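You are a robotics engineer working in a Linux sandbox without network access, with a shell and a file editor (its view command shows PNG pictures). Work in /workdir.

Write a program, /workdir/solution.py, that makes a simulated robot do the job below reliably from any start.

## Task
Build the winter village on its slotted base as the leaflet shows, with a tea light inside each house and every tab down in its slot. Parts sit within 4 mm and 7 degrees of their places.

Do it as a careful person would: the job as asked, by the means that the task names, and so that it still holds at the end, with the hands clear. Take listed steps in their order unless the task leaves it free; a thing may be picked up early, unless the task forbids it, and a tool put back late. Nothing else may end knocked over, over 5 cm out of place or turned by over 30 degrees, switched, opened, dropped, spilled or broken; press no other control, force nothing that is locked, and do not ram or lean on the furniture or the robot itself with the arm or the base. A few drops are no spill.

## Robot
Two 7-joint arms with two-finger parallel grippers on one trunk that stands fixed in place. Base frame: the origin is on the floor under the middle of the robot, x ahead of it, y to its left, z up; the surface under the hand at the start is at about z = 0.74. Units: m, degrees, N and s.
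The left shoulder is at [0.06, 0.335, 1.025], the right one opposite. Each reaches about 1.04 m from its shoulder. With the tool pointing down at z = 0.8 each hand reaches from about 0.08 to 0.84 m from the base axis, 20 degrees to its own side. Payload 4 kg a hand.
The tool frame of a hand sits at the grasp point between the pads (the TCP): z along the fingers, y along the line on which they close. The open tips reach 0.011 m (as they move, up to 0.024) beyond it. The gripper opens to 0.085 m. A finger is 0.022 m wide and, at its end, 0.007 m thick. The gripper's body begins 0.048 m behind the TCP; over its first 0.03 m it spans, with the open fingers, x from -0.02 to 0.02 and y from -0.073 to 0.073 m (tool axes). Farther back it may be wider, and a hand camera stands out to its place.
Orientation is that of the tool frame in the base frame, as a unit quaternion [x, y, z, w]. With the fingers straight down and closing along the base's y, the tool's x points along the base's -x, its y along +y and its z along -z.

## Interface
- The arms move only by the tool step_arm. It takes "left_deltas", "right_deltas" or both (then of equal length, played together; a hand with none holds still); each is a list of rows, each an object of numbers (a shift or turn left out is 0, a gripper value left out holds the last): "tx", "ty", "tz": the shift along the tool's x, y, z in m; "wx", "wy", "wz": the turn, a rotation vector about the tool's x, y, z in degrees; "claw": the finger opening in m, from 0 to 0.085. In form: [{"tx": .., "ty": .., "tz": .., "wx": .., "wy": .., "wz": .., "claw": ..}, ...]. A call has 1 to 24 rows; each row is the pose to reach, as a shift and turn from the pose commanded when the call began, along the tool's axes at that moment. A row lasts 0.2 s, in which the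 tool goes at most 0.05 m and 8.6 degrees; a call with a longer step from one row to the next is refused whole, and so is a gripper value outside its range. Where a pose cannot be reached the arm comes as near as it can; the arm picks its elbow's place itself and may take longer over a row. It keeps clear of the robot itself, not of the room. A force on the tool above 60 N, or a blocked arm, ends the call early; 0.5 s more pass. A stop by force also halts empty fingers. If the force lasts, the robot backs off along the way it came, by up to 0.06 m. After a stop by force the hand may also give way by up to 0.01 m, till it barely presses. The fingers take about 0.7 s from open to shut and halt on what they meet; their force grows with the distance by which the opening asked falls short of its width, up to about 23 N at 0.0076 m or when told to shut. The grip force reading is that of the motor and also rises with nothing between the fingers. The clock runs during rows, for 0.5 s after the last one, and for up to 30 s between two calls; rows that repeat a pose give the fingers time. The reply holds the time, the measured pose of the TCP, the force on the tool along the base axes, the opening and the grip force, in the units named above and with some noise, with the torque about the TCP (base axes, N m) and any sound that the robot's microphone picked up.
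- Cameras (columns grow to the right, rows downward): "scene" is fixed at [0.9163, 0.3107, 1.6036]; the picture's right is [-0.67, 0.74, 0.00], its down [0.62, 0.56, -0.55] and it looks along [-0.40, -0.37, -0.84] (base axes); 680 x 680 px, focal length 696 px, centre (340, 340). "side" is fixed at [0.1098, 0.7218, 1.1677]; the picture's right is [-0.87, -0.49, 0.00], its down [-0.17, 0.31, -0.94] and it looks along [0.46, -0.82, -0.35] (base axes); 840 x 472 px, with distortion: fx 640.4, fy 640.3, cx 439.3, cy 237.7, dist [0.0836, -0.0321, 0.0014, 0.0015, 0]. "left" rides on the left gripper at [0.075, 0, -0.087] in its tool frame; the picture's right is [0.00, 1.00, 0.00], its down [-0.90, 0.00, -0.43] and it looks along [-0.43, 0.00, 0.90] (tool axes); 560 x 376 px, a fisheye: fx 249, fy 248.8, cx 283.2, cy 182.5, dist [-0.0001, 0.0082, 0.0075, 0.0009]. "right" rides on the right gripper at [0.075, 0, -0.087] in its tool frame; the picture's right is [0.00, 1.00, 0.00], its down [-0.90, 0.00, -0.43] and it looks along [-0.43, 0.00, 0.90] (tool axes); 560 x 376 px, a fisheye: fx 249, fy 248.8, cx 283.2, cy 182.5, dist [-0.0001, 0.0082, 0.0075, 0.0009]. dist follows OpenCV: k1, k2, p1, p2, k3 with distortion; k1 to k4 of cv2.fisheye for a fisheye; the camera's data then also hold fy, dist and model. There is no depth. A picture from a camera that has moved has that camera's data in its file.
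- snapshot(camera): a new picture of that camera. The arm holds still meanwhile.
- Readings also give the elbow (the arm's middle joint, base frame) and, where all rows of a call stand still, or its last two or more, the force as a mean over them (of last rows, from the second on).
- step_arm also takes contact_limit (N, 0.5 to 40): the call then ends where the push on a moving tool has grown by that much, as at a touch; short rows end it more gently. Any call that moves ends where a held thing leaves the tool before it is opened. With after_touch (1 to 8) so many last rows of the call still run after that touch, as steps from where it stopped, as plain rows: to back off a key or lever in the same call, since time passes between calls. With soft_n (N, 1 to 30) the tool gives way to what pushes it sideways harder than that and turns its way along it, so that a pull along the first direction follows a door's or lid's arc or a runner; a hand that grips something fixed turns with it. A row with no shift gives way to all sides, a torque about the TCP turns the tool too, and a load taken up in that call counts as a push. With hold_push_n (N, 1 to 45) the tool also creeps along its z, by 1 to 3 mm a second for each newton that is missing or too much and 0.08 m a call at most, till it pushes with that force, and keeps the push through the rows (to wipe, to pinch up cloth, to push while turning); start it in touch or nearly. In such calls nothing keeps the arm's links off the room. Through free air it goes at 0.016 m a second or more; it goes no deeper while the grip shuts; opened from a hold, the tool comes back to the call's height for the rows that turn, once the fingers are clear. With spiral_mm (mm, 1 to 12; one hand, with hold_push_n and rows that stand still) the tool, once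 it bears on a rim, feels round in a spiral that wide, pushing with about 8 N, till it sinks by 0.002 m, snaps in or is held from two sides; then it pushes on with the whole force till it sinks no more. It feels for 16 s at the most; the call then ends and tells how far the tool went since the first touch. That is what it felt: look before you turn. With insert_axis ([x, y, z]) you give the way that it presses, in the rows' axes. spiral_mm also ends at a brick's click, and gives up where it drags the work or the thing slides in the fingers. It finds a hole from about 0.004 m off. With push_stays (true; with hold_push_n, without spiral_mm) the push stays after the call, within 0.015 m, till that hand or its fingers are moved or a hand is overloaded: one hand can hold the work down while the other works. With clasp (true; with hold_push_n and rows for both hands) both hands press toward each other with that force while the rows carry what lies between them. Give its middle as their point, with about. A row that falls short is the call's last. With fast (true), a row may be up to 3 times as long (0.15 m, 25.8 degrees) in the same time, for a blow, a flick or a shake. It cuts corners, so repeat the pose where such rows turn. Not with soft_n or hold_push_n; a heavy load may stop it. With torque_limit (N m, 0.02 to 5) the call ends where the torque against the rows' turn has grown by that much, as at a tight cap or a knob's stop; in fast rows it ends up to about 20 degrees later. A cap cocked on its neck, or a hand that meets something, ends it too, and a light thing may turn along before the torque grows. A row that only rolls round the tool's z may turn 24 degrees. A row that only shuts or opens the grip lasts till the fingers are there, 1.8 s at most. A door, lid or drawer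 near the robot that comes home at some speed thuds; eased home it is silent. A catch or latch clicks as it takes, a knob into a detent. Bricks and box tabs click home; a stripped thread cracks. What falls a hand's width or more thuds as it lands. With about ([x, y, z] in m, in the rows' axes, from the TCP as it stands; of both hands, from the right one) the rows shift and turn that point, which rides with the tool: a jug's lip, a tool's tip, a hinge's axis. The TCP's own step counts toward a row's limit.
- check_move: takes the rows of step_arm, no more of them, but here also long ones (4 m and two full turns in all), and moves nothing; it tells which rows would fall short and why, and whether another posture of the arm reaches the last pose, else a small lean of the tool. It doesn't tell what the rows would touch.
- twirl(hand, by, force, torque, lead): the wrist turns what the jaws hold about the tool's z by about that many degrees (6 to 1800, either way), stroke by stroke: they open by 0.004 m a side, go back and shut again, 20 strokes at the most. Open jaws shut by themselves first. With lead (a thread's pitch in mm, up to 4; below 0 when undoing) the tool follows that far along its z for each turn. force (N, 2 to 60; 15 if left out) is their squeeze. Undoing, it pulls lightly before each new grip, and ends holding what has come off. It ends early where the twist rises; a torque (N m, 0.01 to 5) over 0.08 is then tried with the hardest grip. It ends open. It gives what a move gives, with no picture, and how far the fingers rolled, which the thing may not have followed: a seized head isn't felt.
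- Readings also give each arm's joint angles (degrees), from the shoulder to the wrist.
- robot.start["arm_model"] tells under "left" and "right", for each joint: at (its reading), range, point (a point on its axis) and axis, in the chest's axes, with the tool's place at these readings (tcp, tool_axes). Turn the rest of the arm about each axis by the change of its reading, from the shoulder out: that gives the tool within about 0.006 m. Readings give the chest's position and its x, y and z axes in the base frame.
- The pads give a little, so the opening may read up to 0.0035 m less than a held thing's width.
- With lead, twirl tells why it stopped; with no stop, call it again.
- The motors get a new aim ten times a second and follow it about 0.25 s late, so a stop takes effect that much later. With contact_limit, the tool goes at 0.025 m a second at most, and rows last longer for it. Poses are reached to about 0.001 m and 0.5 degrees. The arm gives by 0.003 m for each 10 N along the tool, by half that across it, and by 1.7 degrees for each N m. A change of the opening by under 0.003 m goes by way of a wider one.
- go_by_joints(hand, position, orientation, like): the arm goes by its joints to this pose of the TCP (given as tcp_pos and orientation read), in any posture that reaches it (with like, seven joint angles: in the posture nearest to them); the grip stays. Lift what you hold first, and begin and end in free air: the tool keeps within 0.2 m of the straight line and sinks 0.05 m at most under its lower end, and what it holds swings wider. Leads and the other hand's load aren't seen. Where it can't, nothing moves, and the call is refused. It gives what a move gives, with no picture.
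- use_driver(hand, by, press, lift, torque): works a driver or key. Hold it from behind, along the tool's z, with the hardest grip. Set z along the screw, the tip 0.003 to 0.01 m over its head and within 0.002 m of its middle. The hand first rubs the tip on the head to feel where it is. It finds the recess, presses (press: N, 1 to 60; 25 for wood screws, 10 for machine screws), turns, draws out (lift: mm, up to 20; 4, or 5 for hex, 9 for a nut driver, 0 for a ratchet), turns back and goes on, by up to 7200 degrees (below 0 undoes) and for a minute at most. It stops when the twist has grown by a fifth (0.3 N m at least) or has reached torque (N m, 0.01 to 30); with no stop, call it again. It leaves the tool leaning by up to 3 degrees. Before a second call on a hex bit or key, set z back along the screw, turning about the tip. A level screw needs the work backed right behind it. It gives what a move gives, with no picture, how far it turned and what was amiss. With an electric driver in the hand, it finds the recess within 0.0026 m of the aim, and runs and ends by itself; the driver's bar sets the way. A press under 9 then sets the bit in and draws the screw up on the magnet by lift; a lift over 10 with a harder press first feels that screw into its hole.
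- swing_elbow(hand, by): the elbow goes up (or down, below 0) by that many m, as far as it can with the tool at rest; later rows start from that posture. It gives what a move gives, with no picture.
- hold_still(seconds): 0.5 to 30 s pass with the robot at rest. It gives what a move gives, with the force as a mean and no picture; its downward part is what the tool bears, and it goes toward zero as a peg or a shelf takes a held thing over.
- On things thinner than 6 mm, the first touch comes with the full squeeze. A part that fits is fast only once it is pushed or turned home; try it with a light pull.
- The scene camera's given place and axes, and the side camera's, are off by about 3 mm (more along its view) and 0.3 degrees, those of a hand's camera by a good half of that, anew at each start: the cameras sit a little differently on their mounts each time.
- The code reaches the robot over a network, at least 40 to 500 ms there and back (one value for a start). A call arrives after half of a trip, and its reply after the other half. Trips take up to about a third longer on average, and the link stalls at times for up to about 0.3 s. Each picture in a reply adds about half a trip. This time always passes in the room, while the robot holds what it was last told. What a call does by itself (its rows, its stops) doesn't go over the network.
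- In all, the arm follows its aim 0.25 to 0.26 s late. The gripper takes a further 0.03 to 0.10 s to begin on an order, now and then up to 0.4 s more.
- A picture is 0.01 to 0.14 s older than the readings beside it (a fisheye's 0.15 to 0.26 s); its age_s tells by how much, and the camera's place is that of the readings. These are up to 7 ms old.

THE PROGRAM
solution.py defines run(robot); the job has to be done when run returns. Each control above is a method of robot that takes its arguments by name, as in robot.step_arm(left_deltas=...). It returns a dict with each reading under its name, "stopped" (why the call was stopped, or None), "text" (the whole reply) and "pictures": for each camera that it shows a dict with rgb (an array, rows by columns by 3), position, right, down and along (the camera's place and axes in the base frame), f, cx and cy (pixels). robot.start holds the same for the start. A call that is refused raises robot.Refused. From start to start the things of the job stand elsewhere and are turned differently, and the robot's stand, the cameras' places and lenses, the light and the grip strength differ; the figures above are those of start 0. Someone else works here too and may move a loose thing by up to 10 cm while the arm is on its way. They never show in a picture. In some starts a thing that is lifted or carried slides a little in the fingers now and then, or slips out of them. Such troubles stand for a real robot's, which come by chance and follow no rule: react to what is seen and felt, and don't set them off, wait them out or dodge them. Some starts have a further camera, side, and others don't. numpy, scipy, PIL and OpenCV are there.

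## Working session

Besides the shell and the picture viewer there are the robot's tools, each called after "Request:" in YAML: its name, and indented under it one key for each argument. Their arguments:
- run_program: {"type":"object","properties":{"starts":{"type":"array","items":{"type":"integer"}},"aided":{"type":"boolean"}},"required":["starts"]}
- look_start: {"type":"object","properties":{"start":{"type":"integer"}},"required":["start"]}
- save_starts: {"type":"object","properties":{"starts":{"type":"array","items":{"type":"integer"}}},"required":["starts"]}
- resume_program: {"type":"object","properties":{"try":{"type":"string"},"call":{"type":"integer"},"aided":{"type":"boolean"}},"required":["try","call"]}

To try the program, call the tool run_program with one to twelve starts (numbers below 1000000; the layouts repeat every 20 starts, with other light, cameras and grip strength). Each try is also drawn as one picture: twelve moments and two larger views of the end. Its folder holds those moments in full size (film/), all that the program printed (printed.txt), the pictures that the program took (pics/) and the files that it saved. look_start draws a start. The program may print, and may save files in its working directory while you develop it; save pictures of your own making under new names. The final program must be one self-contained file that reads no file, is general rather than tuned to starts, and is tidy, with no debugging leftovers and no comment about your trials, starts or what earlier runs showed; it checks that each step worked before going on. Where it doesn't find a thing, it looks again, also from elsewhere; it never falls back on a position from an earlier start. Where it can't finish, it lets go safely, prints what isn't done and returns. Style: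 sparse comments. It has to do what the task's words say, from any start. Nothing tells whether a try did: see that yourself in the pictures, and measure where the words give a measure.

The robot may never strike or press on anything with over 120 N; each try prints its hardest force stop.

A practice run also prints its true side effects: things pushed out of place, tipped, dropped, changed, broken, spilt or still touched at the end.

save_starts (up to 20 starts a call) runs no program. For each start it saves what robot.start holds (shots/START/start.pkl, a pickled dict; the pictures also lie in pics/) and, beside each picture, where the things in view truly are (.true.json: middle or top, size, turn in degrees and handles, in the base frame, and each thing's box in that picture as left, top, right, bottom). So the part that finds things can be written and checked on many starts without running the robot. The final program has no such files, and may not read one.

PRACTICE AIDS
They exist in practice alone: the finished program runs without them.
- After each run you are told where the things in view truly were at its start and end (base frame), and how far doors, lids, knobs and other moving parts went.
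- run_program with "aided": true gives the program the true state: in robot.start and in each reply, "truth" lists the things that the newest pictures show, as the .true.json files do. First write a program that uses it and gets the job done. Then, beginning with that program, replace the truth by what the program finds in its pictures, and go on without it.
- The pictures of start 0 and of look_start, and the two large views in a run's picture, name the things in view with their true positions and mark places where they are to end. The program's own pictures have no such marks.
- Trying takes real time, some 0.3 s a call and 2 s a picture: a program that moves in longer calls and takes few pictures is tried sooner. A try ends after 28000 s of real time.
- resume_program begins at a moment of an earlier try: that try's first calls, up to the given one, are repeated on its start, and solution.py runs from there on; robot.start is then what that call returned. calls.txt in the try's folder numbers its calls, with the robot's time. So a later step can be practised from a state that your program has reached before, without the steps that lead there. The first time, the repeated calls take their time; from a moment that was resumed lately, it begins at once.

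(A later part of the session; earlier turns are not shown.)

Request:
run_program:
  starts: [90,91,92,93,94,95,96,97,98,99]

```text
start 90: the program ran to its end; ended at 1515 s after 794 calls; force stops 0; side effects: none; picture: runs/031_start90/film.png
truly, at the start (base frame, m): blue gable wall middle [0.511, 0.21, 0.783], turned -90.0 degrees; blue side wall middle [0.451, -0.33, 0.772], turned -90.0 degrees; blue gable wall middle [0.392, -0.23, 0.783], turned -90.0 degrees; blue side wall middle [0.511, 0.31, 0.772], turned -90.0 degrees; blue chimney roof middle [0.243, -0.207, 0.771], turned -135.0 degrees; battery tea light middle [0.306, -0.309, 0.764], turned 46.0 degrees; teal gable wall middle [0.452, -0.23, 0.794], turned -90.0 degrees; teal side wall middle [0.391, 0.21, 0.781], turned -90.0 degrees; teal gable wall middle [0.512, -0.33, 0.794], turned -90.0 degrees; teal side wall middle [0.391, 0.31, 0.781], turned -90.0 degrees; teal chimney roof middle [0.26, 0.227, 0.774], turned 32.0 degrees; battery tea light middle [0.279, 0.311, 0.764], turned 88.0 degrees; tall fir foot middle [0.512, -0.23, 0.788], turned -90.0 degrees; tall fir crown middle [0.45, 0.21, 0.792], turned -90.0 degrees; short fir foot middle [0.451, 0.31, 0.778], turned -90.0 degrees; short fir crown middle [0.39, -0.33, 0.78], turned -90.0 degrees
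truly, at the end (base frame, m): blue gable wall middle [0.481, 0.042, 0.79], turned -90.0 degrees; blue side wall middle [0.457, 0.069, 0.779], turned 180.0 degrees; blue gable wall middle [0.434, 0.042, 0.79], turned -90.0 degrees; blue side wall middle [0.457, 0.016, 0.779], turned 0.0 degrees; blue chimney roof middle [0.457, 0.042, 0.822], turned -90.0 degrees; battery tea light middle [0.457, -0.053, 0.778], turned 89.0 degrees; teal gable wall middle [0.481, -0.054, 0.801], turned -90.0 degrees; teal side wall middle [0.457, -0.08, 0.788], turned 0.0 degrees; teal gable wall middle [0.433, -0.054, 0.801], turned -90.0 degrees; teal side wall middle [0.457, -0.027, 0.788], turned 0.0 degrees; teal chimney roof middle [0.458, -0.054, 0.841], turned -90.0 degrees; battery tea light middle [0.458, 0.043, 0.778], turned 56.0 degrees; tall fir foot middle [0.455, -0.13, 0.795], turned -90.0 degrees; tall fir crown middle [0.455, -0.129, 0.81], turned 0.0 degrees; short fir foot middle [0.447, 0.112, 0.785], turned -90.0 degrees; short fir crown middle [0.447, 0.112, 0.798], turned -180.0 degrees
The village is built.

start 91: the program ran to its end; ended at 1511 s after 821 calls; force stops 0; side effects: none; picture: runs/031_start91/film.png
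truly, at the start (base frame, m): blue gable wall middle [0.511, 0.26, 0.783], turned -90.0 degrees; blue side wall middle [0.451, -0.28, 0.772], turned -90.0 degrees; blue gable wall middle [0.392, -0.18, 0.783], turned -90.0 degrees; blue side wall middle [0.511, 0.36, 0.772], turned -90.0 degrees; blue chimney roof middle [0.267, -0.169, 0.771], turned -140.0 degrees; battery tea light middle [0.233, 0.249, 0.764], turned 103.0 degrees; teal gable wall middle [0.452, -0.18, 0.794], turned -90.0 degrees; teal side wall middle [0.391, 0.26, 0.781], turned -90.0 degrees; teal gable wall middle [0.512, -0.28, 0.794], turned -90.0 degrees; teal side wall middle [0.391, 0.36, 0.781], turned -90.0 degrees; teal chimney roof middle [0.325, 0.409, 0.77], turned 76.0 degrees; battery tea light middle [0.212, 0.022, 0.761], turned 121.0 degrees; tall fir foot middle [0.512, -0.18, 0.788], turned -90.0 degrees; tall fir crown middle [0.45, 0.26, 0.792], turned -90.0 degrees; short fir foot middle [0.451, 0.36, 0.778], turned -90.0 degrees; short fir crown middle [0.39, -0.28, 0.78], turned -90.0 degrees
truly, at the end (base frame, m): blue gable wall middle [0.481, 0.092, 0.79], turned -90.0 degrees; blue side wall middle [0.457, 0.118, 0.779], turned -180.0 degrees; blue gable wall middle [0.434, 0.092, 0.79], turned -90.0 degrees; blue side wall middle [0.457, 0.065, 0.779], turned 0.0 degrees; blue chimney roof middle [0.457, 0.092, 0.822], turned -90.0 degrees; battery tea light middle [0.457, -0.003, 0.778], turned 56.0 degrees; teal gable wall middle [0.481, -0.004, 0.801], turned -90.0 degrees; teal side wall middle [0.458, -0.03, 0.788], turned 0.0 degrees; teal gable wall middle [0.434, -0.004, 0.801], turned -90.0 degrees; teal side wall middle [0.458, 0.023, 0.788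], turned 0.0 degrees; teal chimney roof middle [0.457, -0.004, 0.841], turned 90.0 degrees; battery tea light middle [0.457, 0.092, 0.778], turned -137.0 degrees; tall fir foot middle [0.456, -0.079, 0.795], turned -90.0 degrees; tall fir crown middle [0.455, -0.079, 0.81], turned 0.0 degrees; short fir foot middle [0.447, 0.162, 0.785], turned -90.0 degrees; short fir crown middle [0.448, 0.161, 0.798], turned 180.0 degrees
Setback: the bear did not go down into its place.
The village is built.

start 92: the program ran to its end; ended at 1795 s after 946 calls; force stops 0; side effects: none; picture: runs/031_start92/film.png
truly, at the start (base frame, m): blue gable wall middle [0.511, 0.26, 0.783], turned -90.0 degrees; blue side wall middle [0.451, -0.28, 0.772], turned -90.0 degrees; blue gable wall middle [0.392, -0.18, 0.783], turned -90.0 degrees; blue side wall middle [0.511, 0.36, 0.772], turned -90.0 degrees; blue chimney roof middle [0.298, -0.278, 0.771], turned 65.0 degrees; battery tea light middle [0.563, -0.091, 0.762], turned -86.0 degrees; teal gable wall middle [0.452, -0.18, 0.794], turned -90.0 degrees; teal side wall middle [0.391, 0.26, 0.781], turned -90.0 degrees; teal gable wall middle [0.512, -0.28, 0.794], turned -90.0 degrees; teal side wall middle [0.391, 0.36, 0.781], turned -90.0 degrees; teal chimney roof middle [0.311, 0.092, 0.774], turned 83.0 degrees; battery tea light middle [0.244, 0.004, 0.764], turned -171.0 degrees; tall fir foot middle [0.512, -0.18, 0.788], turned -90.0 degrees; tall fir crown middle [0.45, 0.26, 0.792], turned -90.0 degrees; short fir foot middle [0.451, 0.36, 0.778], turned -90.0 degrees; short fir crown middle [0.39, -0.28, 0.78], turned -90.0 degrees
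truly, at the end (base frame, m): blue gable wall middle [0.482, 0.092, 0.79], turned -90.0 degrees; blue side wall middle [0.458, 0.118, 0.779], turned 180.0 degrees; blue gable wall middle [0.434, 0.092, 0.79], turned -90.0 degrees; blue side wall middle [0.458, 0.065, 0.779], turned 0.0 degrees; blue chimney roof middle [0.459, 0.092, 0.822], turned 90.0 degrees; battery tea light middle [0.458, 0.092, 0.778], turned -174.0 degrees; teal gable wall middle [0.481, -0.004, 0.801], turned -90.0 degrees; teal side wall middle [0.458, -0.031, 0.788], turned 0.0 degrees; teal gable wall middle [0.434, -0.004, 0.801], turned 90.0 degrees; teal side wall middle [0.458, 0.022, 0.788], turned 0.0 degrees; teal chimney roof middle [0.458, -0.004, 0.841], turned 90.0 degrees; battery tea light middle [0.458, -0.005, 0.778], turned -117.0 degrees; tall fir foot middle [0.456, -0.08, 0.795], turned -90.0 degrees; tall fir crown middle [0.456, -0.08, 0.81], turned 0.0 degrees; short fir foot middle [0.448, 0.162, 0.785], turned -90.0 degrees; short fir crown middle [0.448, 0.162, 0.798], turned -180.0 degrees
Setback: the teal gable wall slipped out of the fingers.
Setback: the teal gable wall did not go down into its place.
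Setback: the blue roof did not go down into its place.
Setback: the blue roof slipped out of the fingers.
The village is built.

start 93: the program ran to its end; ended at 1447 s after 809 calls; force stops 0; side effects: none; picture: runs/031_start93/film.png
truly, at the start (base frame, m): blue gable wall middle [0.561, 0.31, 0.783], turned -90.0 degrees; blue side wall middle [0.501, -0.23, 0.772], turned -90.0 degrees; blue gable wall middle [0.441, -0.13, 0.783], turned -90.0 degrees; blue side wall middle [0.561, 0.41, 0.772], turned -90.0 degrees; blue chimney roof middle [0.312, -0.089, 0.771], turned -117.0 degrees; battery tea light middle [0.289, 0.108, 0.764], turned -90.0 degrees; teal gable wall middle [0.502, -0.13, 0.794], turned -90.0 degrees; teal side wall middle [0.441, 0.31, 0.781], turned -90.0 degrees; teal gable wall middle [0.562, -0.23, 0.794], turned -90.0 degrees; teal side wall middle [0.441, 0.41, 0.781], turned -90.0 degrees; teal chimney roof middle [0.621, 0.395, 0.77], turned 28.0 degrees; battery tea light middle [0.264, 0.012, 0.761], turned -119.0 degrees; tall fir foot middle [0.562, -0.13, 0.788], turned -90.0 degrees; tall fir crown middle [0.5, 0.31, 0.792], turned -90.0 degrees; short fir foot middle [0.501, 0.41, 0.778], turned -90.0 degrees; short fir crown middle [0.44, -0.23, 0.78], turned -90.0 degrees
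truly, at the end (base frame, m): blue gable wall middle [0.531, 0.142, 0.79], turned -90.0 degrees; blue side wall middle [0.507, 0.169, 0.779], turned 180.0 degrees; blue gable wall middle [0.484, 0.142, 0.791], turned -90.0 degrees; blue side wall middle [0.508, 0.116, 0.779], turned 0.0 degrees; blue chimney roof middle [0.508, 0.142, 0.822], turned -90.0 degrees; battery tea light middle [0.508, 0.142, 0.778], turned -30.0 degrees; teal gable wall middle [0.531, 0.046, 0.801], turned -90.0 degrees; teal side wall middle [0.508, 0.019, 0.788], turned 0.0 degrees; teal gable wall middle [0.484, 0.046, 0.801], turned -90.0 degrees; teal side wall middle [0.507, 0.072, 0.788], turned 0.0 degrees; teal chimney roof middle [0.508, 0.046, 0.841], turned 90.0 degrees; battery tea light middle [0.508, 0.045, 0.778], turned -53.0 degrees; tall fir foot middle [0.506, -0.03, 0.795], turned -90.0 degrees; tall fir crown middle [0.506, -0.029, 0.81], turned 0.0 degrees; short fir foot middle [0.497, 0.212, 0.785], turned -90.0 degrees; short fir crown middle [0.497, 0.212, 0.798], turned 0.0 degrees
The village is built.

start 94: the program ran to its end; ended at 1362 s after 797 calls; force stops 0; side effects: none; picture: runs/031_start94/film.png
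truly, at the start (base frame, m): blue gable wall middle [0.561, 0.26, 0.783], turned -90.0 degrees; blue side wall middle [0.501, -0.28, 0.772], turned -90.0 degrees; blue gable wall middle [0.442, -0.18, 0.783], turned -90.0 degrees; blue side wall middle [0.561, 0.36, 0.772], turned -90.0 degrees; blue chimney roof middle [0.292, -0.217, 0.771], turned -97.0 degrees; battery tea light middle [0.395, -0.274, 0.764], turned -137.0 degrees; teal gable wall middle [0.502, -0.18, 0.794], turned -90.0 degrees; teal side wall middle [0.441, 0.26, 0.781], turned -90.0 degrees; teal gable wall middle [0.562, -0.28, 0.794], turned -90.0 degrees; teal side wall middle [0.441, 0.36, 0.781], turned -90.0 degrees; teal chimney roof middle [0.376, 0.359, 0.774], turned 161.0 degrees; battery tea light middle [0.376, 0.122, 0.764], turned 155.0 degrees; tall fir foot middle [0.562, -0.18, 0.788], turned -90.0 degrees; tall fir crown middle [0.5, 0.26, 0.792], turned -90.0 degrees; short fir foot middle [0.501, 0.36, 0.778], turned -90.0 degrees; short fir crown middle [0.44, -0.28, 0.78], turned -90.0 degrees
truly, at the end (base frame, m): blue gable wall middle [0.53, 0.092, 0.79], turned -90.0 degrees; blue side wall middle [0.507, 0.119, 0.779], turned 179.0 degrees; blue gable wall middle [0.484, 0.093, 0.79], turned -90.0 degrees; blue side wall middle [0.507, 0.066, 0.779], turned 0.0 degrees; blue chimney roof middle [0.506, 0.092, 0.822], turned -90.0 degrees; battery tea light middle [0.507, -0.003, 0.778], turned -94.0 degrees; teal gable wall middle [0.531, -0.004, 0.801], turned -90.0 degrees; teal side wall middle [0.507, -0.03, 0.788], turned 0.0 degrees; teal gable wall middle [0.483, -0.004, 0.801], turned -90.0 degrees; teal side wall middle [0.507, 0.023, 0.788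], turned 0.0 degrees; teal chimney roof middle [0.507, -0.004, 0.841], turned 90.0 degrees; battery tea light middle [0.507, 0.092, 0.778], turned 165.0 degrees; tall fir foot middle [0.505, -0.08, 0.795], turned -90.0 degrees; tall fir crown middle [0.505, -0.08, 0.81], turned 0.0 degrees; short fir foot middle [0.497, 0.162, 0.785], turned -90.0 degrees; short fir crown middle [0.498, 0.162, 0.798], turned 180.0 degrees
The village is built.

start 95: the program ran to its end; ended at 1622 s after 928 calls; force stops 0; side effects: none; picture: runs/031_start95/film.png
truly, at the start (base frame, m): blue gable wall middle [0.511, 0.16, 0.783], turned -90.0 degrees; blue side wall middle [0.451, -0.38, 0.772], turned -90.0 degrees; blue gable wall middle [0.391, -0.28, 0.783], turned -90.0 degrees; blue side wall middle [0.511, 0.26, 0.772], turned -90.0 degrees; blue chimney roof middle [0.261, -0.088, 0.771], turned 72.0 degrees; battery tea light middle [0.251, 0.168, 0.764], turned 153.0 degrees; teal gable wall middle [0.452, -0.28, 0.794], turned -90.0 degrees; teal side wall middle [0.391, 0.16, 0.781], turned -90.0 degrees; teal gable wall middle [0.512, -0.38, 0.794], turned -90.0 degrees; teal side wall middle [0.391, 0.26, 0.781], turned -90.0 degrees; teal chimney roof middle [0.254, 0.085, 0.774], turned 12.0 degrees; battery tea light middle [0.216, 0.006, 0.761], turned -31.0 degrees; tall fir foot middle [0.512, -0.28, 0.788], turned -90.0 degrees; tall fir crown middle [0.45, 0.16, 0.792], turned -90.0 degrees; short fir foot middle [0.451, 0.26, 0.778], turned -90.0 degrees; short fir crown middle [0.39, -0.38, 0.78], turned -90.0 degrees
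truly, at the end (base frame, m): blue gable wall middle [0.481, -0.009, 0.79], turned -90.0 degrees; blue side wall middle [0.458, 0.018, 0.779], turned 180.0 degrees; blue gable wall middle [0.434, -0.009, 0.79], turned -90.0 degrees; blue side wall middle [0.458, -0.035, 0.779], turned 0.0 degrees; blue chimney roof middle [0.457, -0.009, 0.822], turned 90.0 degrees; battery tea light middle [0.458, -0.104, 0.778], turned 125.0 degrees; teal gable wall middle [0.481, -0.104, 0.801], turned -90.0 degrees; teal side wall middle [0.458, -0.13, 0.788], turned 0.0 degrees; teal gable wall middle [0.434, -0.104, 0.801], turned -90.0 degrees; teal side wall middle [0.458, -0.077, 0.788], turned 0.0 degrees; teal chimney roof middle [0.458, -0.104, 0.841], turned 90.0 degrees; battery tea light middle [0.458, -0.009, 0.778], turned 102.0 degrees; tall fir foot middle [0.456, -0.18, 0.795], turned -90.0 degrees; tall fir crown middle [0.456, -0.181, 0.81], turned 0.0 degrees; short fir foot middle [0.448, 0.061, 0.785], turned -90.0 degrees; short fir crown middle [0.448, 0.061, 0.798], turned -180.0 degrees
Setback: the blue side wall did not go down into its place.
Setback: the teal side wall slipped out of the fingers.
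Setback: the blue roof slipped out of the fingers.
Setback: the tall fir crown did not go down into its place.
The village is built.

start 96: the program ran to its end; ended at 1305 s after 783 calls; force stops 0; side effects: none; picture: runs/031_start96/film.png
truly, at the start (base frame, m): blue gable wall middle [0.611, 0.26, 0.783], turned -90.0 degrees; blue side wall middle [0.551, -0.28, 0.772], turned -90.0 degrees; blue gable wall middle [0.492, -0.18, 0.783], turned -90.0 degrees; blue side wall middle [0.611, 0.36, 0.772], turned -90.0 degrees; blue chimney roof middle [0.337, -0.052, 0.771], turned 142.0 degrees; battery tea light middle [0.647, 0.061, 0.764], turned -128.0 degrees; teal gable wall middle [0.552, -0.18, 0.794], turned -90.0 degrees; teal side wall middle [0.491, 0.26, 0.781], turned -90.0 degrees; teal gable wall middle [0.612, -0.28, 0.794], turned -90.0 degrees; teal side wall middle [0.491, 0.36, 0.781], turned -90.0 degrees; teal chimney roof middle [0.376, 0.351, 0.774], turned 80.0 degrees; battery tea light middle [0.376, -0.225, 0.764], turned -27.0 degrees; tall fir foot middle [0.612, -0.18, 0.788], turned -90.0 degrees; tall fir crown middle [0.55, 0.26, 0.792], turned -90.0 degrees; short fir foot middle [0.551, 0.36, 0.778], turned -90.0 degrees; short fir crown middle [0.49, -0.28, 0.78], turned -90.0 degrees
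truly, at the end (base frame, m): blue gable wall middle [0.581, 0.092, 0.79], turned -90.0 degrees; blue side wall middle [0.557, 0.119, 0.779], turned -180.0 degrees; blue gable wall middle [0.534, 0.092, 0.79], turned -90.0 degrees; blue side wall middle [0.557, 0.066, 0.779], turned 0.0 degrees; blue chimney roof middle [0.558, 0.092, 0.822], turned 90.0 degrees; battery tea light middle [0.557, 0.092, 0.778], turned -159.0 degrees; teal gable wall middle [0.58, -0.004, 0.801], turned -90.0 degrees; teal side wall middle [0.557, -0.03, 0.788], turned 0.0 degrees; teal gable wall middle [0.534, -0.004, 0.801], turned -90.0 degrees; teal side wall middle [0.557, 0.023, 0.788], turned 0.0 degrees; teal chimney roof middle [0.558, -0.004, 0.841], turned 90.0 degrees; battery tea light middle [0.557, -0.003, 0.778], turned -42.0 degrees; tall fir foot middle [0.555, -0.079, 0.795], turned -89.0 degrees; tall fir crown middle [0.556, -0.079, 0.81], turned 0.0 degrees; short fir foot middle [0.547, 0.163, 0.785], turned -90.0 degrees; short fir crown middle [0.548, 0.163, 0.798], turned -180.0 degrees
The village is built.

start 97: the program ran to its end; ended at 1608 s after 794 calls; force stops 0; side effects: none; picture: runs/031_start97/film.png
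truly, at the start (base frame, m): blue gable wall middle [0.661, 0.26, 0.783], turned -90.0 degrees; blue side wall middle [0.601, -0.28, 0.772], turned -90.0 degrees; blue gable wall middle [0.541, -0.18, 0.783], turned -90.0 degrees; blue side wall middle [0.661, 0.36, 0.772], turned -90.0 degrees; blue chimney roof middle [0.411, -0.21, 0.771], turned 121.0 degrees; battery tea light middle [0.716, -0.112, 0.761], turned -111.0 degrees; teal gable wall middle [0.602, -0.18, 0.794], turned -90.0 degrees; teal side wall middle [0.541, 0.26, 0.781], turned -90.0 degrees; teal gable wall middle [0.662, -0.28, 0.794], turned -90.0 degrees; teal side wall middle [0.541, 0.36, 0.781], turned -90.0 degrees; teal chimney roof middle [0.435, 0.18, 0.774], turned -90.0 degrees; battery tea light middle [0.362, 0.206, 0.761], turned -144.0 degrees; tall fir foot middle [0.662, -0.18, 0.788], turned -90.0 degrees; tall fir crown middle [0.6, 0.26, 0.792], turned -90.0 degrees; short fir foot middle [0.601, 0.36, 0.778], turned -90.0 degrees; short fir crown middle [0.54, -0.28, 0.78], turned -90.0 degrees
truly, at the end (base frame, m): blue gable wall middle [0.631, 0.092, 0.79], turned -90.0 degrees; blue side wall middle [0.608, 0.119, 0.779], turned 180.0 degrees; blue gable wall middle [0.584, 0.092, 0.79], turned -90.0 degrees; blue side wall middle [0.608, 0.065, 0.779], turned 0.0 degrees; blue chimney roof middle [0.608, 0.092, 0.822], turned 90.0 degrees; battery tea light middle [0.608, 0.092, 0.778], turned -57.0 degrees; teal gable wall middle [0.631, -0.004, 0.801], turned -90.0 degrees; teal side wall middle [0.608, -0.031, 0.788], turned 0.0 degrees; teal gable wall middle [0.584, -0.005, 0.801], turned -90.0 degrees; teal side wall middle [0.608, 0.022, 0.788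], turned 0.0 degrees; teal chimney roof middle [0.608, -0.004, 0.841], turned -90.0 degrees; battery tea light middle [0.608, -0.004, 0.778], turned 179.0 degrees; tall fir foot middle [0.605, -0.08, 0.795], turned -90.0 degrees; tall fir crown middle [0.605, -0.08, 0.81], turned 1.0 degrees; short fir foot middle [0.597, 0.162, 0.785], turned -90.0 degrees; short fir crown middle [0.598, 0.162, 0.798], turned 180.0 degrees
The village is built.

start 98: the program ran to its end; ended at 3177 s after 1433 calls; force stops 0; side effects: none; picture: runs/031_start98/film.png
truly, at the start (base frame, m): blue gable wall middle [0.611, 0.36, 0.783], turned -90.0 degrees; blue side wall middle [0.551, -0.18, 0.772], turned -90.0 degrees; blue gable wall middle [0.491, -0.08, 0.783], turned -90.0 degrees; blue side wall middle [0.611, 0.46, 0.772], turned -90.0 degrees; blue chimney roof middle [0.482, -0.281, 0.767], turned -104.0 degrees; battery tea light middle [0.334, 0.074, 0.764], turned -99.0 degrees; teal gable wall middle [0.552, -0.08, 0.794], turned -90.0 degrees; teal side wall middle [0.491, 0.36, 0.781], turned -90.0 degrees; teal gable wall middle [0.612, -0.18, 0.794], turned -90.0 degrees; teal side wall middle [0.491, 0.46, 0.781], turned -90.0 degrees; teal chimney roof middle [0.576, 0.547, 0.77], turned 128.0 degrees; battery tea light middle [0.643, 0.162, 0.764], turned -101.0 degrees; tall fir foot middle [0.612, -0.08, 0.788], turned -90.0 degrees; tall fir crown middle [0.55, 0.36, 0.792], turned -90.0 degrees; short fir foot middle [0.551, 0.46, 0.778], turned -90.0 degrees; short fir crown middle [0.49, -0.18, 0.78], turned -90.0 degrees
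truly, at the end (base frame, m): blue gable wall middle [0.581, 0.192, 0.79], turned -90.0 degrees; blue side wall middle [0.558, 0.218, 0.779], turned -180.0 degrees; blue gable wall middle [0.534, 0.192, 0.79], turned -90.0 degrees; blue side wall middle [0.558, 0.165, 0.779], turned 180.0 degrees; blue chimney roof middle [0.559, 0.192, 0.822], turned 90.0 degrees; battery tea light middle [0.558, 0.096, 0.778], turned -60.0 degrees; teal gable wall middle [0.581, 0.095, 0.801], turned -90.0 degrees; teal side wall middle [0.557, 0.069, 0.788], turned 0.0 degrees; teal gable wall middle [0.534, 0.095, 0.801], turned -90.0 degrees; teal side wall middle [0.557, 0.122, 0.788], turned 0.0 degrees; teal chimney roof middle [0.557, 0.095, 0.841], turned 90.0 degrees; battery tea light middle [0.558, 0.192, 0.778], turned -106.0 degrees; tall fir foot middle [0.555, 0.02, 0.795], turned -90.0 degrees; tall fir crown middle [0.555, 0.02, 0.81], turned -180.0 degrees; short fir foot middle [0.547, 0.262, 0.785], turned -90.0 degrees; short fir crown middle [0.548, 0.261, 0.798], turned 0.0 degrees
Setback: the teal gable wall slipped out of the fingers.
Setback: the tall fir crown slipped out of the fingers.
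Setback: the tall fir crown had to be pushed into the open.
Setback: the tall fir crown had to be pushed into the open.
Setback: the tall fir crown had to be pushed into the open.
Setback: the tall fir crown had to be pushed into the open.
Setback: the tall fir crown had to be pushed into the open.
Setback: the tall fir crown had to be pushed into the open.
Setback: the tall fir crown had to be pushed into the open.
Setback: the tall fir crown had to be pushed into the open.
Setback: the tall fir crown had to be pushed into the open.
Setback: the tall fir crown had to be pushed into the open.
Setback: the tall fir crown had to be pushed into the open.
Setback: the tall fir crown had to be pushed into the open.
Setback: the tall fir crown had to be pushed into the open.
Setback: the tall fir crown had to be pushed into the open.
Setback: the tall fir crown had to be pushed into the open.
The village is built.

start 99: the program ran to its end; ended at 1546 s after 812 calls; force stops 0; side effects: none; picture: runs/031_start99/film.png
truly, at the start (base frame, m): blue gable wall middle [0.561, 0.36, 0.783], turned -90.0 degrees; blue side wall middle [0.501, -0.18, 0.772], turned -90.0 degrees; blue gable wall middle [0.441, -0.08, 0.783], turned -90.0 degrees; blue side wall middle [0.561, 0.46, 0.772], turned -90.0 degrees; blue chimney roof middle [0.349, -0.183, 0.771], turned 65.0 degrees; battery tea light middle [0.37, 0.113, 0.764], turned -77.0 degrees; teal gable wall middle [0.502, -0.08, 0.794], turned -90.0 degrees; teal side wall middle [0.441, 0.36, 0.781], turned -90.0 degrees; teal gable wall middle [0.562, -0.18, 0.794], turned -90.0 degrees; teal side wall middle [0.441, 0.46, 0.781], turned -90.0 degrees; teal chimney roof middle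 [0.265, 0.118, 0.772], turned -91.0 degrees; battery tea light middle [0.339, 0.471, 0.764], turned 179.0 degrees; tall fir foot middle [0.562, -0.08, 0.788], turned -90.0 degrees; tall fir crown middle [0.5, 0.36, 0.792], turned -90.0 degrees; short fir foot middle [0.501, 0.46, 0.778], turned -90.0 degrees; short fir crown middle [0.44, -0.18, 0.78], turned -90.0 degrees
truly, at the end (base frame, m): blue gable wall middle [0.531, 0.192, 0.79], turned -90.0 degrees; blue side wall middle [0.507, 0.218, 0.779], turned 1.0 degrees; blue gable wall middle [0.484, 0.192, 0.79], turned -90.0 degrees; blue side wall middle [0.508, 0.165, 0.779], turned 0.0 degrees; blue chimney roof middle [0.508, 0.192, 0.822], turned 90.0 degrees; battery tea light middle [0.508, 0.192, 0.778], turned -55.0 degrees; teal gable wall middle [0.531, 0.096, 0.801], turned -90.0 degrees; teal side wall middle [0.508, 0.069, 0.788], turned 0.0 degrees; teal gable wall middle [0.484, 0.096, 0.801], turned -90.0 degrees; teal side wall middle [0.507, 0.123, 0.788], turned 0.0 degrees; teal chimney roof middle [0.507, 0.096, 0.841], turned -90.0 degrees; battery tea light middle [0.507, 0.096, 0.778], turned 117.0 degrees; tall fir foot middle [0.506, 0.02, 0.795], turned -90.0 degrees; tall fir crown middle [0.506, 0.019, 0.81], turned 0.0 degrees; short fir foot middle [0.498, 0.262, 0.785], turned -90.0 degrees; short fir crown middle [0.498, 0.263, 0.798], turned 1.0 degrees
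The village is built.
```

```bash
cd /workdir && python3 ends.py 031; cat ends.py | head -60
```

```text
031_start90 0 fence 0.60 [ 0.9 -0.3  0.7 -0.  -1.1  0.5] bear 0.66 [-0.1 -0.5  0.5 -0.8  0.1 -1.2]
031_start91 0 fence 0.65 [ 0.1 -0.1  1.1  0.4 -0.9  0.2] bear 0.71 [ 0.5 -0.3  0.5  0.6 -0.2  0.2]
031_start92 0 fence 0.61 [-0.   0.2  0.9  0.4 -1.   0. ] bear 0.73 [ 0.2 -0.3  0.8  0.4 -0.1  0.3]
031_start93 0 fence 0.63 [ 0.9  0.1  1.1  0.1 -1.3  0.2] bear 0.69 [-0.4  0.   0.6  0.2  0.1 -0.1]
031_start94 2 fence 0.57 [ 0.5  0.2  0.9  0.  -0.8  0.1] bear 0.71 [ 0.3 -0.   0.5  0.8 -0.1  0.5]
031_start95 2 fence 0.54 [ 0.  -0.   0.8  0.2 -1.   0.2] bear 0.70 [-0.3 -0.3  0.7 -0.1 -0.  -0.9]
031_start96 0 fence 0.66 [ 0.3 -0.2  1.   0.  -0.9  0.4] bear 0.72 [-0.2 -0.   0.5  0.8 -0.1  0.6]
031_start97 0 fence 0.68 [ 0.5 -0.1  0.6  0.4 -0.5  0.6] bear 0.72 [-0.5 -0.1  0.6 -0.7  0.1 -0.8]
031_start98 0 fence 0.60 [ 0.1 -0.2  0.9  0.3 -0.9  0.4] bear 0.69 [-0.6 -0.4  0.6  0.1 -0.1 -0.3]
031_start99 0 fence 0.59 [ 1.1  0.   0.8  0.2 -0.9  0.5] bear 0.70 [ 0.5 -0.4  0.4  0.   0.1 -0. ]
from dbg import *
import sys,glob,json
ims=[];steps=leaflet_steps();base=Body(base_shape())
def load(f):
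    d=json.load(open(f[:-3]+'json'));d['rgb']=cv2.imread(f)[...,::-1];return View(d)
for run in sorted(glob.glob('runs/'+sys.argv[1]+'_*')):
    F=sorted(glob.glob(run+'/pics/*t.png'),key=lambda f:int(f.split('/')[-1].split('_')[0]))
    vs=[load(f) for f in F[-20:]];T=[(v.pose@inverse(CAMERA))[:3,3] for v in vs]
    k=max(i for i in range(len(T)-3) if length(T[i+1]-T[i]-(.13,.08,0))<.012 and length(T[i+2]-T[i]-(0,-.32,0))<.012);extra=len(T)-k-4;vs=vs[max(k-4,0):k+4]
    v=vs[-4];tool=v.pose@inverse(CAMERA);base.pose=shift(*tool[:3,3]-(-.11,.16,.15))
    for v in vs:
        pts=apply(base.pose,base.shape.faces[:,0]);v.develop(np.percentile(v.rgb[v.cell(v.project(pts))],75,0)+1)
    parts=lambda:[Part(k,base.pose@p) for k,p in steps]
    for v in vs:
        p=refine(base.shape,base.pose,[v],parts(),[3,3,3,.4,.4,.5],reaches=(8,4,2));v.pose=base.pose@inverse(p)@v.pose
    out=[];P=parts();row=[]
    for part in P[-2:]:
        o=[q for q in P if q is not part]+[base];m=shift(*part.kind.middle)
        p=refine(part.shape,part.pose,vs,o,[4,4,4,4,4,4],m,(4,2,2));r=inverse(part.pose@m)@p@m
        out+=[part.kind.name,'%.2f'%likeness(part.shape,p[None],vs,o)[0],np.r_[r[:3,3]*1e3,rotvec(r)].round(1)]
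        v=max([v for v in vs if v.sees(part.centre[None],o)[0]],key=lambda v:-unit(v.eye-part.centre)[0]/length(v.eye-part.centre))
        row.append(cv2.resize(cv2.getRectSubPix(np.ascontiguousarray(v.rgb),(130,130),tuple(map(float,v.project(part.centre)))),None,fx=1.6,fy=1.6,interpolation=cv2.INTER_CUBIC))
    im=np.vstack(row);cv2.putText(im,run.split('_')[-1],(3,14),0,.5,(255,0,0));ims.append(im)
    print(run[5:],extra,*out)
sheet(ims,5 if len(ims)<11 else 6)
```

View /workdir/runs/031_start98/film.png

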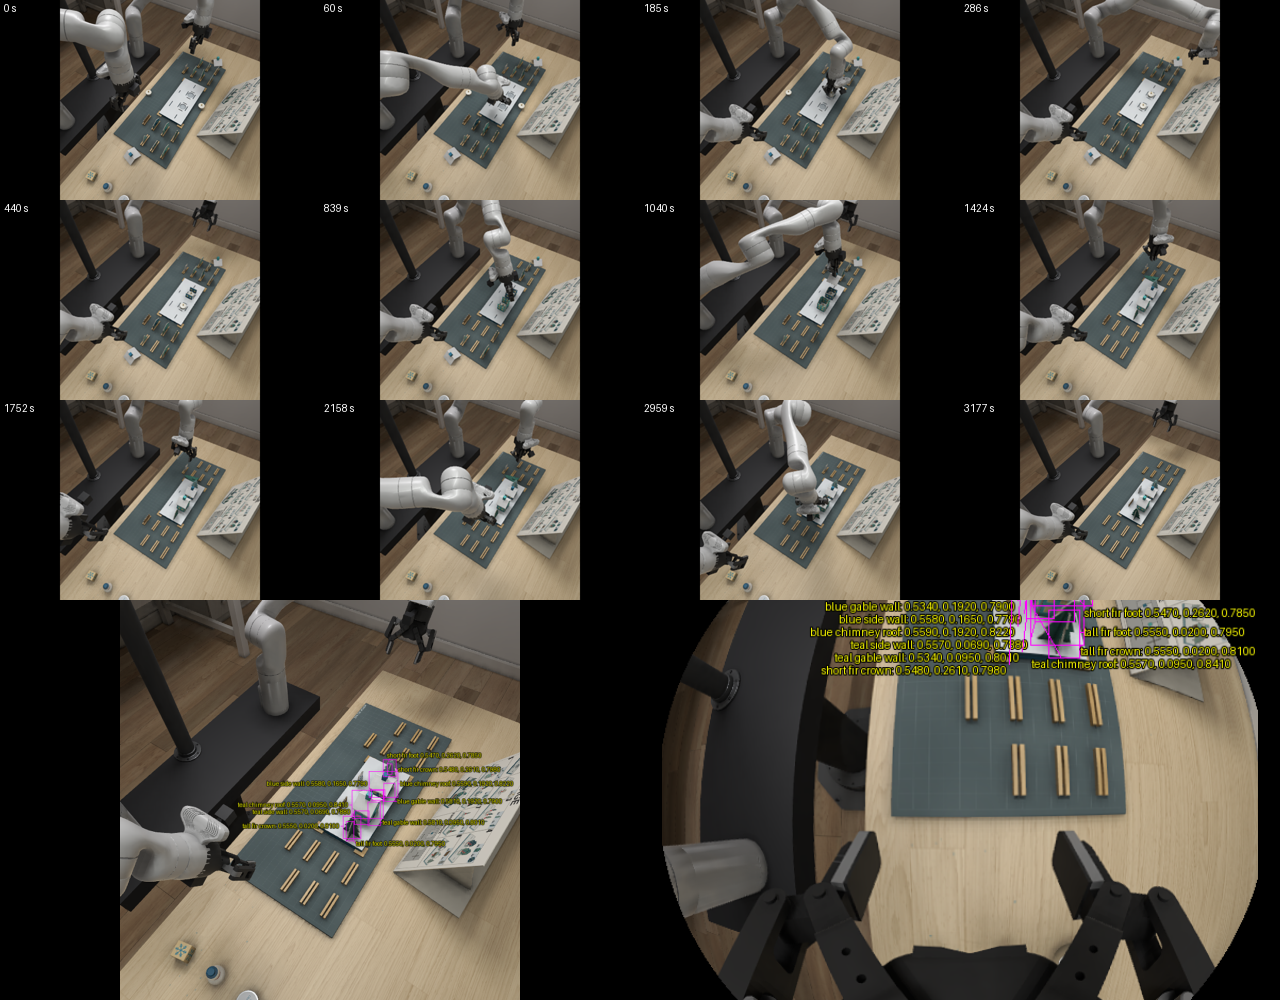

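```bash
cd /workdir && wc -l src/*.py && cat src/e_job.py
```

```text
   414 src/a_geom.py
   271 src/b_vision.py
   275 src/c_arm.py
   379 src/d_bench.py
   373 src/e_job.py
    12 src/x_drag.py
     1 src/x_drop.py
    57 src/x_flat.py
    23 src/x_ride.py
     1 src/x_run.py
    27 src/x_test.py
   103 src/z_debug.py
  1936 total


# ---------------------------------------------------------------- planning

def cheapest(options, limit=np.inf):
    return [option[1:] for option in sorted(options, key=lambda option: option[0]) if option[0] < limit]


class Planner:
    """Finds the grips and hand-overs that bring a part to its place."""

    def __init__(self, bench, part, place):
        self.bench, self.part, self.finals = bench, part, {}
        self.others, self.high = bench.bodies(part) + [bench.table, bench.leaflet], bench.ceiling() + 0.02
        self.goals = [bench.base.pose @ place @ turn(z=yaw) for yaw in range(0, 360, part.kind.period)]

    def room_for(self, pose, grip, rooms=(0.017, 0.009), margin=0.0025):
        """The first of the rooms by which the fingers can open round the part without touching anything."""
        tool = grip.tool(pose) @ shift(z=-0.0038 * grip.flush)
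        back = tool @ shift(z=-0.025)
        for room in rooms[-1:] if grip.flush else rooms:
            shut, wide = (gripper_shape(round(min(width, 0.085) / MM)) for width in (grip.width, grip.width + room))
            way = [Body(wide, tool), Body(shut, tool), Body(wide, tool @ shift(z=-0.012)), Body(wide, back),
                   Body(shut, shift(z=0.02) @ tool), Body(wide, shift(z=0.03) @ back)]
            if all(body.clear_of(self.others, margin) for body in way):
                if way[0].clear_of([Body(self.part.shape, pose)], 0.001):
                    return room
        return None

    def deliveries(self, offers, margin=0.0018):
        """Of the offers (cost, hand, grip), those that can set the part in its place, the least awkward first."""
        options = [(cost + hand.strain(goal @ grip.pose, self.high + grip.pose[2, 3]), hand, grip, goal)
                   for cost, hand, grip in offers if cost < np.inf for goal in self.goals]
        return ((hand, grip, goal) for hand, grip, goal in cheapest(options, 11)
                if self.room_for(goal, grip, [0.008], margin))

    def goal_for(self, hand, grip):
        by_edges = self.part.kind.form == "card" and grip.width > 0.01
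        return None if by_edges else next((goal for _, _, goal in self.deliveries([(0, hand, grip)], 0.001)), None)

    def meeting(self, giver, held, grip):
        """The pose of the part in which the other hand can take it by a grip, if there is one."""
        a, b = held.pose[:3, 2], grip.pose[:3, 2]
        bodies = [Body(gripper_shape(round(g.width / MM) + room), g.pose) for room in (0, 11) for g in (held, grip)]
        if angle_between(a, b) < 65 or not all(body.clear_of(bodies[1::2], 0.005) for body in bodies[::2]):
            return None
        frame = np.eye(4)
        frame[:3, :3] = Rotation.align_vectors([(0, -giver.side, 0), -UP], [a - b, a + b + 0.01])[0].as_matrix()
        frame = frame @ shift(*-(held.pose + grip.pose)[:3, 3] / 2)
        poses = [shift(0.42, 0, self.high + 0.12) @ turn(y=pitch) @ frame for pitch in range(0, 360, 20)]
        options = cheapest((giver.strain(p @ held.pose) + giver.mate.strain(p @ grip.pose), p) for p in poses)
        return options[0][0] if options else None

    def relay(self, giver, held, twice=False):
        """How the other hand takes the part over, to set it in its place or else to pass it back."""
        taker, kind = giver.mate, self.part.kind
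        if taker not in self.finals:
            offers = [(grip.cost, taker, grip) for grip in top_grips(kind)]
            self.finals[taker] = dict.fromkeys(grip for _, grip, _ in islice(self.deliveries(offers), 120))
        for grip in sorted(other_grips(kind), key=lambda grip: grip.cost)[:200] if twice else self.finals[taker]:
            pose = self.meeting(giver, held, grip)
            if pose is not None and (not twice or self.relay(taker, grip)):
                return grip, pose
        return None

    def offers(self, grips):
        part = self.part
        rise = self.high - part.skin[:, 2].min()
        tools = [(grip, part.pose @ grip.pose) for grip in grips]
        return [(grip.cost + hand.strain(tool, tool[2, 3] + rise) - 4 * hand.side * part.centre[1], hand, grip)
                for grip, tool in tools if tool[2, 2] < -0.35 for hand in self.bench.hands]

    def pickup(self):
        """The hand, the grip and the fingers' room for taking the part up, if it can be."""
        grips = top_grips(self.part.kind)
        for hand, grip, _ in self.deliveries(self.offers(grips)):
            if room := self.room_for(self.part.pose, grip):
                return hand, grip, room
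        options = cheapest(self.offers(grips + other_grips(self.part.kind)))
        options = ((hand, grip, self.room_for(self.part.pose, grip)) for hand, grip in options)
        options = list(islice((option for option in options if option[2]), 40))
        for twice, (hand, grip, room) in product((False, True), options):
            if self.goal_for(hand, grip) is not None or self.relay(hand, grip, twice):
                return hand, grip, room
        return None

    def slides(self, shape, pose, way, margin):
        return all(Body(shape, shift(*way * share) @ pose).clear_of(self.others, margin)
                   for share in np.linspace(0, 1, 5))

    def touches(self, way):
        """Hands with poses for their shut fingers, just over a card or behind its edge, to move it along a way."""
        part, options = self.part, []
        low = part.skin[:, 2].min() + 0.001
        # The mat holds a flat card better than a finger tip on top of it does.
        draggable = part.centre[2] > self.bench.mat.pose[2, 3] + (5 - BASE_HEIGHT) * MM
        spots = part.kind.middle + RANDOM.uniform(-0.06, 0.06, (600, 3)) * (1, 0, 1)
        gaps = [outline_distance(part.kind.outline, (spots + step @ part.pose[:3, :3])[:, ::2] / MM)
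                for step in (0 * way, way)]
        for (x, y, z), before, after in zip(apply(part.pose, spots), *gaps):
            if draggable and before < -5 or 13 < before < 18 and after < -3:
                cost = 200 * length(np.cross((x, y, z) - part.centre, unit(way))) + 4 * (before < 0)
                tools = [tool_pose(x, y, max(z, low) + tip_reach(0) + 0.004, yaw) for yaw in range(0, 360, 30)]
                options += [(cost + hand.strain(tool, self.high), hand, tool)
                            for hand, tool in product(self.bench.hands, tools)]
        return cheapest(options)

    def nudge(self):
        """A hand, its first pose and the way along which it pushes a lying card into the open."""
        def promise(way):
            room = sum(bool(self.room_for(shift(*way) @ part.pose, grip)) for _, grip in grips)
            free = self.slides(part.shape, shift(z=0.002) @ part.pose, way, -0.001)
            return (1 + free * (3 + room)) * RANDOM.uniform()
        part = self.part
        if part.kind.form != "card" or abs(part.pose[2, 1]) < 0.4:
            return None
        grips = cheapest(self.offers(other_grips(part.kind)))[:450:3]
        ways = sorted((part.pose[:3, :3] @ (u, 0, v) for u, v in circle(0.035, corners=16)), key=promise, reverse=True)
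        return next(((hand, tool, way) for way in ways for hand, tool in self.touches(way)
                     if self.slides(gripper_shape(0), tool, way, 0.002)), None)


# ---------------------------------------------------------------- the job

class Builder(Bench):
    def close_on(self, hand, part, grip):
        """From just short of a grip, feels forward and shuts the fingers."""
        tool = grip.tool(part.pose)
        hand.settle(tool @ shift(z=-APPROACH), (APPROACH + 0.024) * UP, 0.0008)
        if hand.feel((APPROACH - 0.002 * grip.flush) * tool[:3, 2], 5, 0.004):
            raise Trouble(f"the fingers met something on the way to the {part.kind.name}")
        if grip.flush:
            hand.feel(0.009 * tool[:3, 2], 2.5, 0.001)
        hand.grasp(part, grip)

    def way_out(self, hand):
        """A first move after which the held part can rise without catching under another."""
        def clear(way):
            stages = [way / 2] + [way + rise * UP for rise in np.arange(0, 0.07, 0.008)]
            bodies = (Body(body.shape, shift(*stage) @ body.pose) for stage in stages for body in (part, hand.body))
            return all(body.clear_of(firm, -0.002) and body.clear_of(loose, -0.001) for body in bodies)
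        part, firm, ways = hand.part, [self.base, self.mat], [0.015 * UP]
        loose = self.bodies(part, *firm)
        if part.clear_of(firm, -0.003):
            ways += [*lifted(np.vstack([circle(0.012, corners=8), circle(0.025, corners=8)]), 0.012)]
        return next(filter(clear, ways), ways[0])

    def lift_out(self, hand):
        start, name = hand.aim, hand.part.kind.name
        hand.move(shift(*self.way_out(hand)) @ start, step=0.008, rest=3)
        if hand.force[2] < -3:
            hand.move(start, step=0.008)
            hand.release()
            raise Trouble(f"the {name} is stuck")

    def push(self, hand, tool, way):
        with hand.attempt(tool):
            self.go(hand, shift(z=0.02) @ tool, 0)
            hand.feel(-0.028 * UP, 2)
            poses = [shift(*way * share) @ hand.aim for share in np.linspace(0, 1, 18)]
            hand.play(poses, hold_push_n=2, contact_limit=6)
            hand.aim = hand.pose
            hand.move(shift(*0.002 * UP - way / 20) @ hand.aim, self.raised(hand, hand.aim), step=0.02)

    def fetch(self, kind, place):
        target = (self.base.pose @ place)[:3, 3]
        for part in sorted(self.spares(kind), key=lambda part: (self.racked(part), length(part.centre - target))):
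            plan = Planner(self, part, place).pickup()
            self.moving = part = self.locate(plan[0] if plan else self.hand_near(part.centre), part)
            if plan := Planner(self, part, place).pickup():
                hand, grip, room = plan
                with hand.attempt(part.pose @ grip.pose):
                    self.go(hand, grip.tool(part.pose) @ shift(z=-APPROACH), grip.width + room)
                    self.close_on(hand, part, grip)
                    return self.lift_out(hand)
        for part in self.spares(kind):
            if plan := Planner(self, part, place).nudge():
                self.moving = part
                self.push(*plan)
                raise Trouble(f"the {kind.name} had to be pushed into the open")
        raise Trouble(f"no hand can take the {kind.name}" if self.spares(kind) else f"no {kind.name} is to be seen")

    def inspect(self, hand):
        """Shows the held part to the other hand, to learn just how it sits in the fingers."""
        part, watcher = hand.part, hand.mate
        sight = np.array([0, 0.19 * watcher.side, 0.11])
        yaws = {"light": [135], "roof": [180], "card": [180, 135, 225]}[part.kind.form]
        stations = [shift(z=0.02) @ self.raised(hand, self.over_mat(hand, -0.08, 0.02, 0, yaw)) for yaw in yaws]
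        self.go(hand, max(stations, key=lambda station: abs((station @ hand.hold)[:3, 1] @ sight)))
        post = tool_pose(0, 0, 0, 90 * watcher.side, -58 * watcher.side) @ CAMERA
        self.travel(watcher, placed_at(post, part.centre + sight) @ inverse(CAMERA), 0.085)
        views = [self.look(watcher), self.look(hand)]
        tips = hand.pose @ shift(z=0.015)
        slides = twist(list(product(range(-9, 10, 2), [0], range(-6, 15, 2), [0], range(-20, 21, 4), [0])))
        poses = tips @ slides @ inverse(tips) @ part.pose
        poses = [refine(part.shape, pose, views, [hand.body], [0.5, 0.1, 0.5, 0.03, 0.5, 0.03], inverse(pose) @ tips)
                 for pose in (part.pose, poses[likeness(part.shape, poses, views, every=2).argmax()])]
        fits = [(likeness(part.shape, pose[None], views, [hand.body])[0] - doubt, pose)
                for pose, doubt in zip(poses, (0, 0.04))]
        if max(score for score, _ in fits) < LIKE + 0.05:
            for pose in poses_around(part.kind, part.centre, part.kind.middle, views):
                turned = fit(part.kind, pose, views, [hand.body])
                fits.append((turned.score - 0.15, turned.pose))
        part.score, part.pose = max(fits, key=lambda option: option[0])
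        hand.hold = inverse(hand.pose) @ part.pose
        if part.score < FAINT:
            self.put_down(hand)
            raise Trouble(f"the {part.kind.name} is not seen in the fingers")

    def hand_over(self, giver, grip, meeting):
        part, taker = giver.part, giver.mate
        with giver.attempt(meeting @ giver.grip.pose):
            self.go(giver, meeting @ giver.grip.pose)
            tool = grip.tool(part.pose)
            self.travel(taker, tool @ shift(z=-0.1), grip.width + 0.014)
            taker.move(tool @ shift(z=-APPROACH), step=0.02, rest=2)
            self.close_on(taker, part, grip)
        self.let_go(giver)

    def seat(self, hand, place):
        part, entry = hand.part, hand.part.kind.entry + 0.002

        def target(height, aside=0.0):
            return self.base.pose @ place @ shift(0, aside, height) @ hand.grip.pose

        def proud():
            return (hand.pose - target(0))[2, 3]

        def passes(aside):
            return Body(part.shape, target(entry + 0.003, aside) @ hand.hold).clear_of(self.bodies(part), 0.002)
        aside = next(filter(passes, (0, 0.003, -0.003)), 0)
        self.go(hand, target(entry + 0.018, aside))
        if hand.feel(-0.015 * UP, 4, 0.004):
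            raise Trouble(f"the {part.kind.name} met something over its place")
        hand.move(target(entry + 0.003, aside), rest=2)
        self.find_base_again([self.look(hand)])
        hand.move(target(entry), step=0.003)
        hand.settle(target(entry), hand.hold[:3, 3])
        seated = shift(z=-entry) @ hand.aim
        for remedy in hand.wiggle, hand.spiral if hand.failed else hand.wiggle:
            hand.feel(-UP * (proud() + 0.006), 6)
            if proud() > 0.002:
                remedy(shift(z=proud()) @ seated)
            if proud() < 0.002:
                return
        hand.move(target(entry + 0.003), step=0.005)
        raise Trouble(f"the {part.kind.name} did not go down into its place")

    def level_base(self, hand):
        """Draws a base that has ridden up on a stop off it, by the part just seated."""
        hand.feel(0.009 * unit(self.base.pose[:3, 2] * (1, 1, 0)), 8, 0.0005)
        hand.feel(-0.01 * UP, 6)

    def let_go(self, hand):
        hand.release()
        back = hand.aim @ shift(z=-0.08 if hand.mate.part else -0.025)
        hand.move(back, self.raised(hand, back), step=0.02)

    def put_down(self, hand):
        """Sets what a hand holds on the freest spot of the mat."""
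        taken = apply(inverse(self.mat.pose), np.vstack([body.skin for body in self.bodies(hand.part)]))
        taken = taken[taken[:, 2] > (2 - BASE_HEIGHT) * MM, :2]
        spots = [((x, y * hand.side), self.raised(hand, self.over_mat(hand, x, y, 0, 150)))
                 for x, y in product(np.arange(-0.16, 0.05, 0.02), np.arange(-0.1, 0.33, 0.02))]
        self.go(hand, max(spots, key=lambda spot: length(taken - spot[0]).min() - 0.01 * hand.strain(spot[1]))[1])
        hand.feel(UP * (TABLE_TOP - hand.part.skin[:, 2].min()), 3, 0.005)
        self.let_go(hand)

    def deliver(self, place):
        part = self.holder.part
        for _ in range(4):
            hand = self.holder
            self.inspect(hand)
            planner = Planner(self, part, place)
            goal = planner.goal_for(hand, hand.grip)
            if goal is not None:
                with hand.attempt(goal @ hand.grip.pose):
                    self.seat(hand, inverse(self.base.pose) @ goal)
                if self.riding(self.base.pose) and place[2, 3] < 0:
                    self.level_base(hand)
                self.let_go(hand)
                return self.confirm(hand, part, place)
            relay = planner.relay(hand, hand.grip) or planner.relay(hand, hand.grip, True)
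            if not relay:
                break
            self.hand_over(hand, *relay)
        self.put_down(self.holder)
        raise Trouble(f"the {part.kind.name} had to be put down")

    def confirm(self, hand, part, place):
        part.place = place
        self.moving = part = self.locate(hand, part)
        if not self.fills(part, place):
            raise Trouble(f"the {part.kind.name} does not sit in its place")
        self.moving, part.place, part.pose = None, place, self.base.pose @ place

    def recover(self):
        for hand in self.hands:
            if not hand.part:
                with suppress(Trouble):
                    self.let_go(hand)
        if self.moving in self.parts and not self.holder:
            self.forget(self.moving)

    def install(self, kind, place):
        if kind in self.missing() and not self.holder:
            self.seek(kind)
        for part in self.spares(kind):
            if self.fills(part, place) and not self.holder:
                return self.confirm(self.hand_near(part.centre), part, place)
        if not self.holder:
            self.fetch(kind, place)
        self.deliver(place)

    def persist(self, kind, place):
        """Tries a step a few times; tells whether it got done."""
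        for hand in self.hands:
            hand.failed.clear()
        for _ in range(TRIES):
            try:
                self.install(kind, place)
                return True
            except Trouble as trouble:
                print(f"Setback: {trouble}.")
                self.recover()
        if self.holder:
            self.put_down(self.holder)
            self.recover()
        return False

    def enclosed(self, part):
        roofs = [roof for roof in self.parts if roof.kind.form == "roof" and roof is not part]
        return part.kind.form == "light" or any(length((roof.centre - part.centre)[:2]) < 0.032 for roof in roofs)

    def review(self):
        """Checks once more, from the top down, the parts that a later step could have shifted."""
        views = [self.look_from(hand, self.over_mat(hand, *station), 0.085) for hand in self.hands
                 for station in ((-0.11, 0.16, 0.15, 90), (0.02, 0.24, 0.15, 90, -20))]
        self.find_base_again(views)
        for part in sorted(self.parts, key=lambda part: -part.centre[2]):
            if part.place is not None and not self.enclosed(part):
                if self.update(part, views) < LIKE - 0.1 or not self.fills(part, part.place):
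                    with suppress(Trouble):
                        self.confirm(self.hand_near(part.centre), part, part.place)

    def build(self):
        self.take_stock()
        for _ in range(ROUNDS):
            for step in self.open_steps():
                if not self.persist(*step):
                    break
            self.review()
            if not self.open_steps():
                return

    def stand_back(self):
        if self.holder:
            with suppress(Trouble):
                self.put_down(self.holder)
        for hand in self.hands:
            with suppress(Trouble):
                self.travel(hand, self.rest_pose(hand))


def run(robot):
    builder = Builder(robot)
    try:
        builder.build()
    except (Trouble, robot.Refused) as trouble:
        print(f"Stopping: {trouble}.")
    builder.stand_back()
    undone = [kind.name for kind, _ in builder.open_steps()]
    print(f"Not in place: {', '.join(undone)}." if undone else "The village is built.")
```

```bash
cd /workdir && ls runs/031_start98 runs/031_start98/film && ls runs/031_start98/pics | wc -l && cat t_calls.py && head -5 runs/031_start98/calls.txt | cut -c1-250
```

```text
runs/031_start98:
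calls.txt
film
film.png
pics
printed.txt
solution.py

runs/031_start98/film:
00_0s.png
01_60s.png
02_185s.png
03_286s.png
04_440s.png
05_839s.png
06_1040s.png
07_1424s.png
08_1752s.png
09_2158s.png
10_2959s.png
11_3177s.png
608
import pickle,sys,numpy as np
np.set_printoptions(precision=1,suppress=True)
C=pickle.load(open(f'runs/{sys.argv[1]}/calls.pkl','rb'))
for c in C:
    if int(sys.argv[2])<=c[0]<=int(sys.argv[3]):
        print(c[0],c[1],'%.1f'%c[2],np.array(c[3])*1e3,'%.1f'%(c[4]*1e3),(c[6] or '')[:30],c[7][-3:-1],c[8])
1 5.7 s go_by_joints
2 9.8 s go_by_joints
3 10.3 s check_move
4 14.2 s step_arm
5 14.5 s snapshot
```

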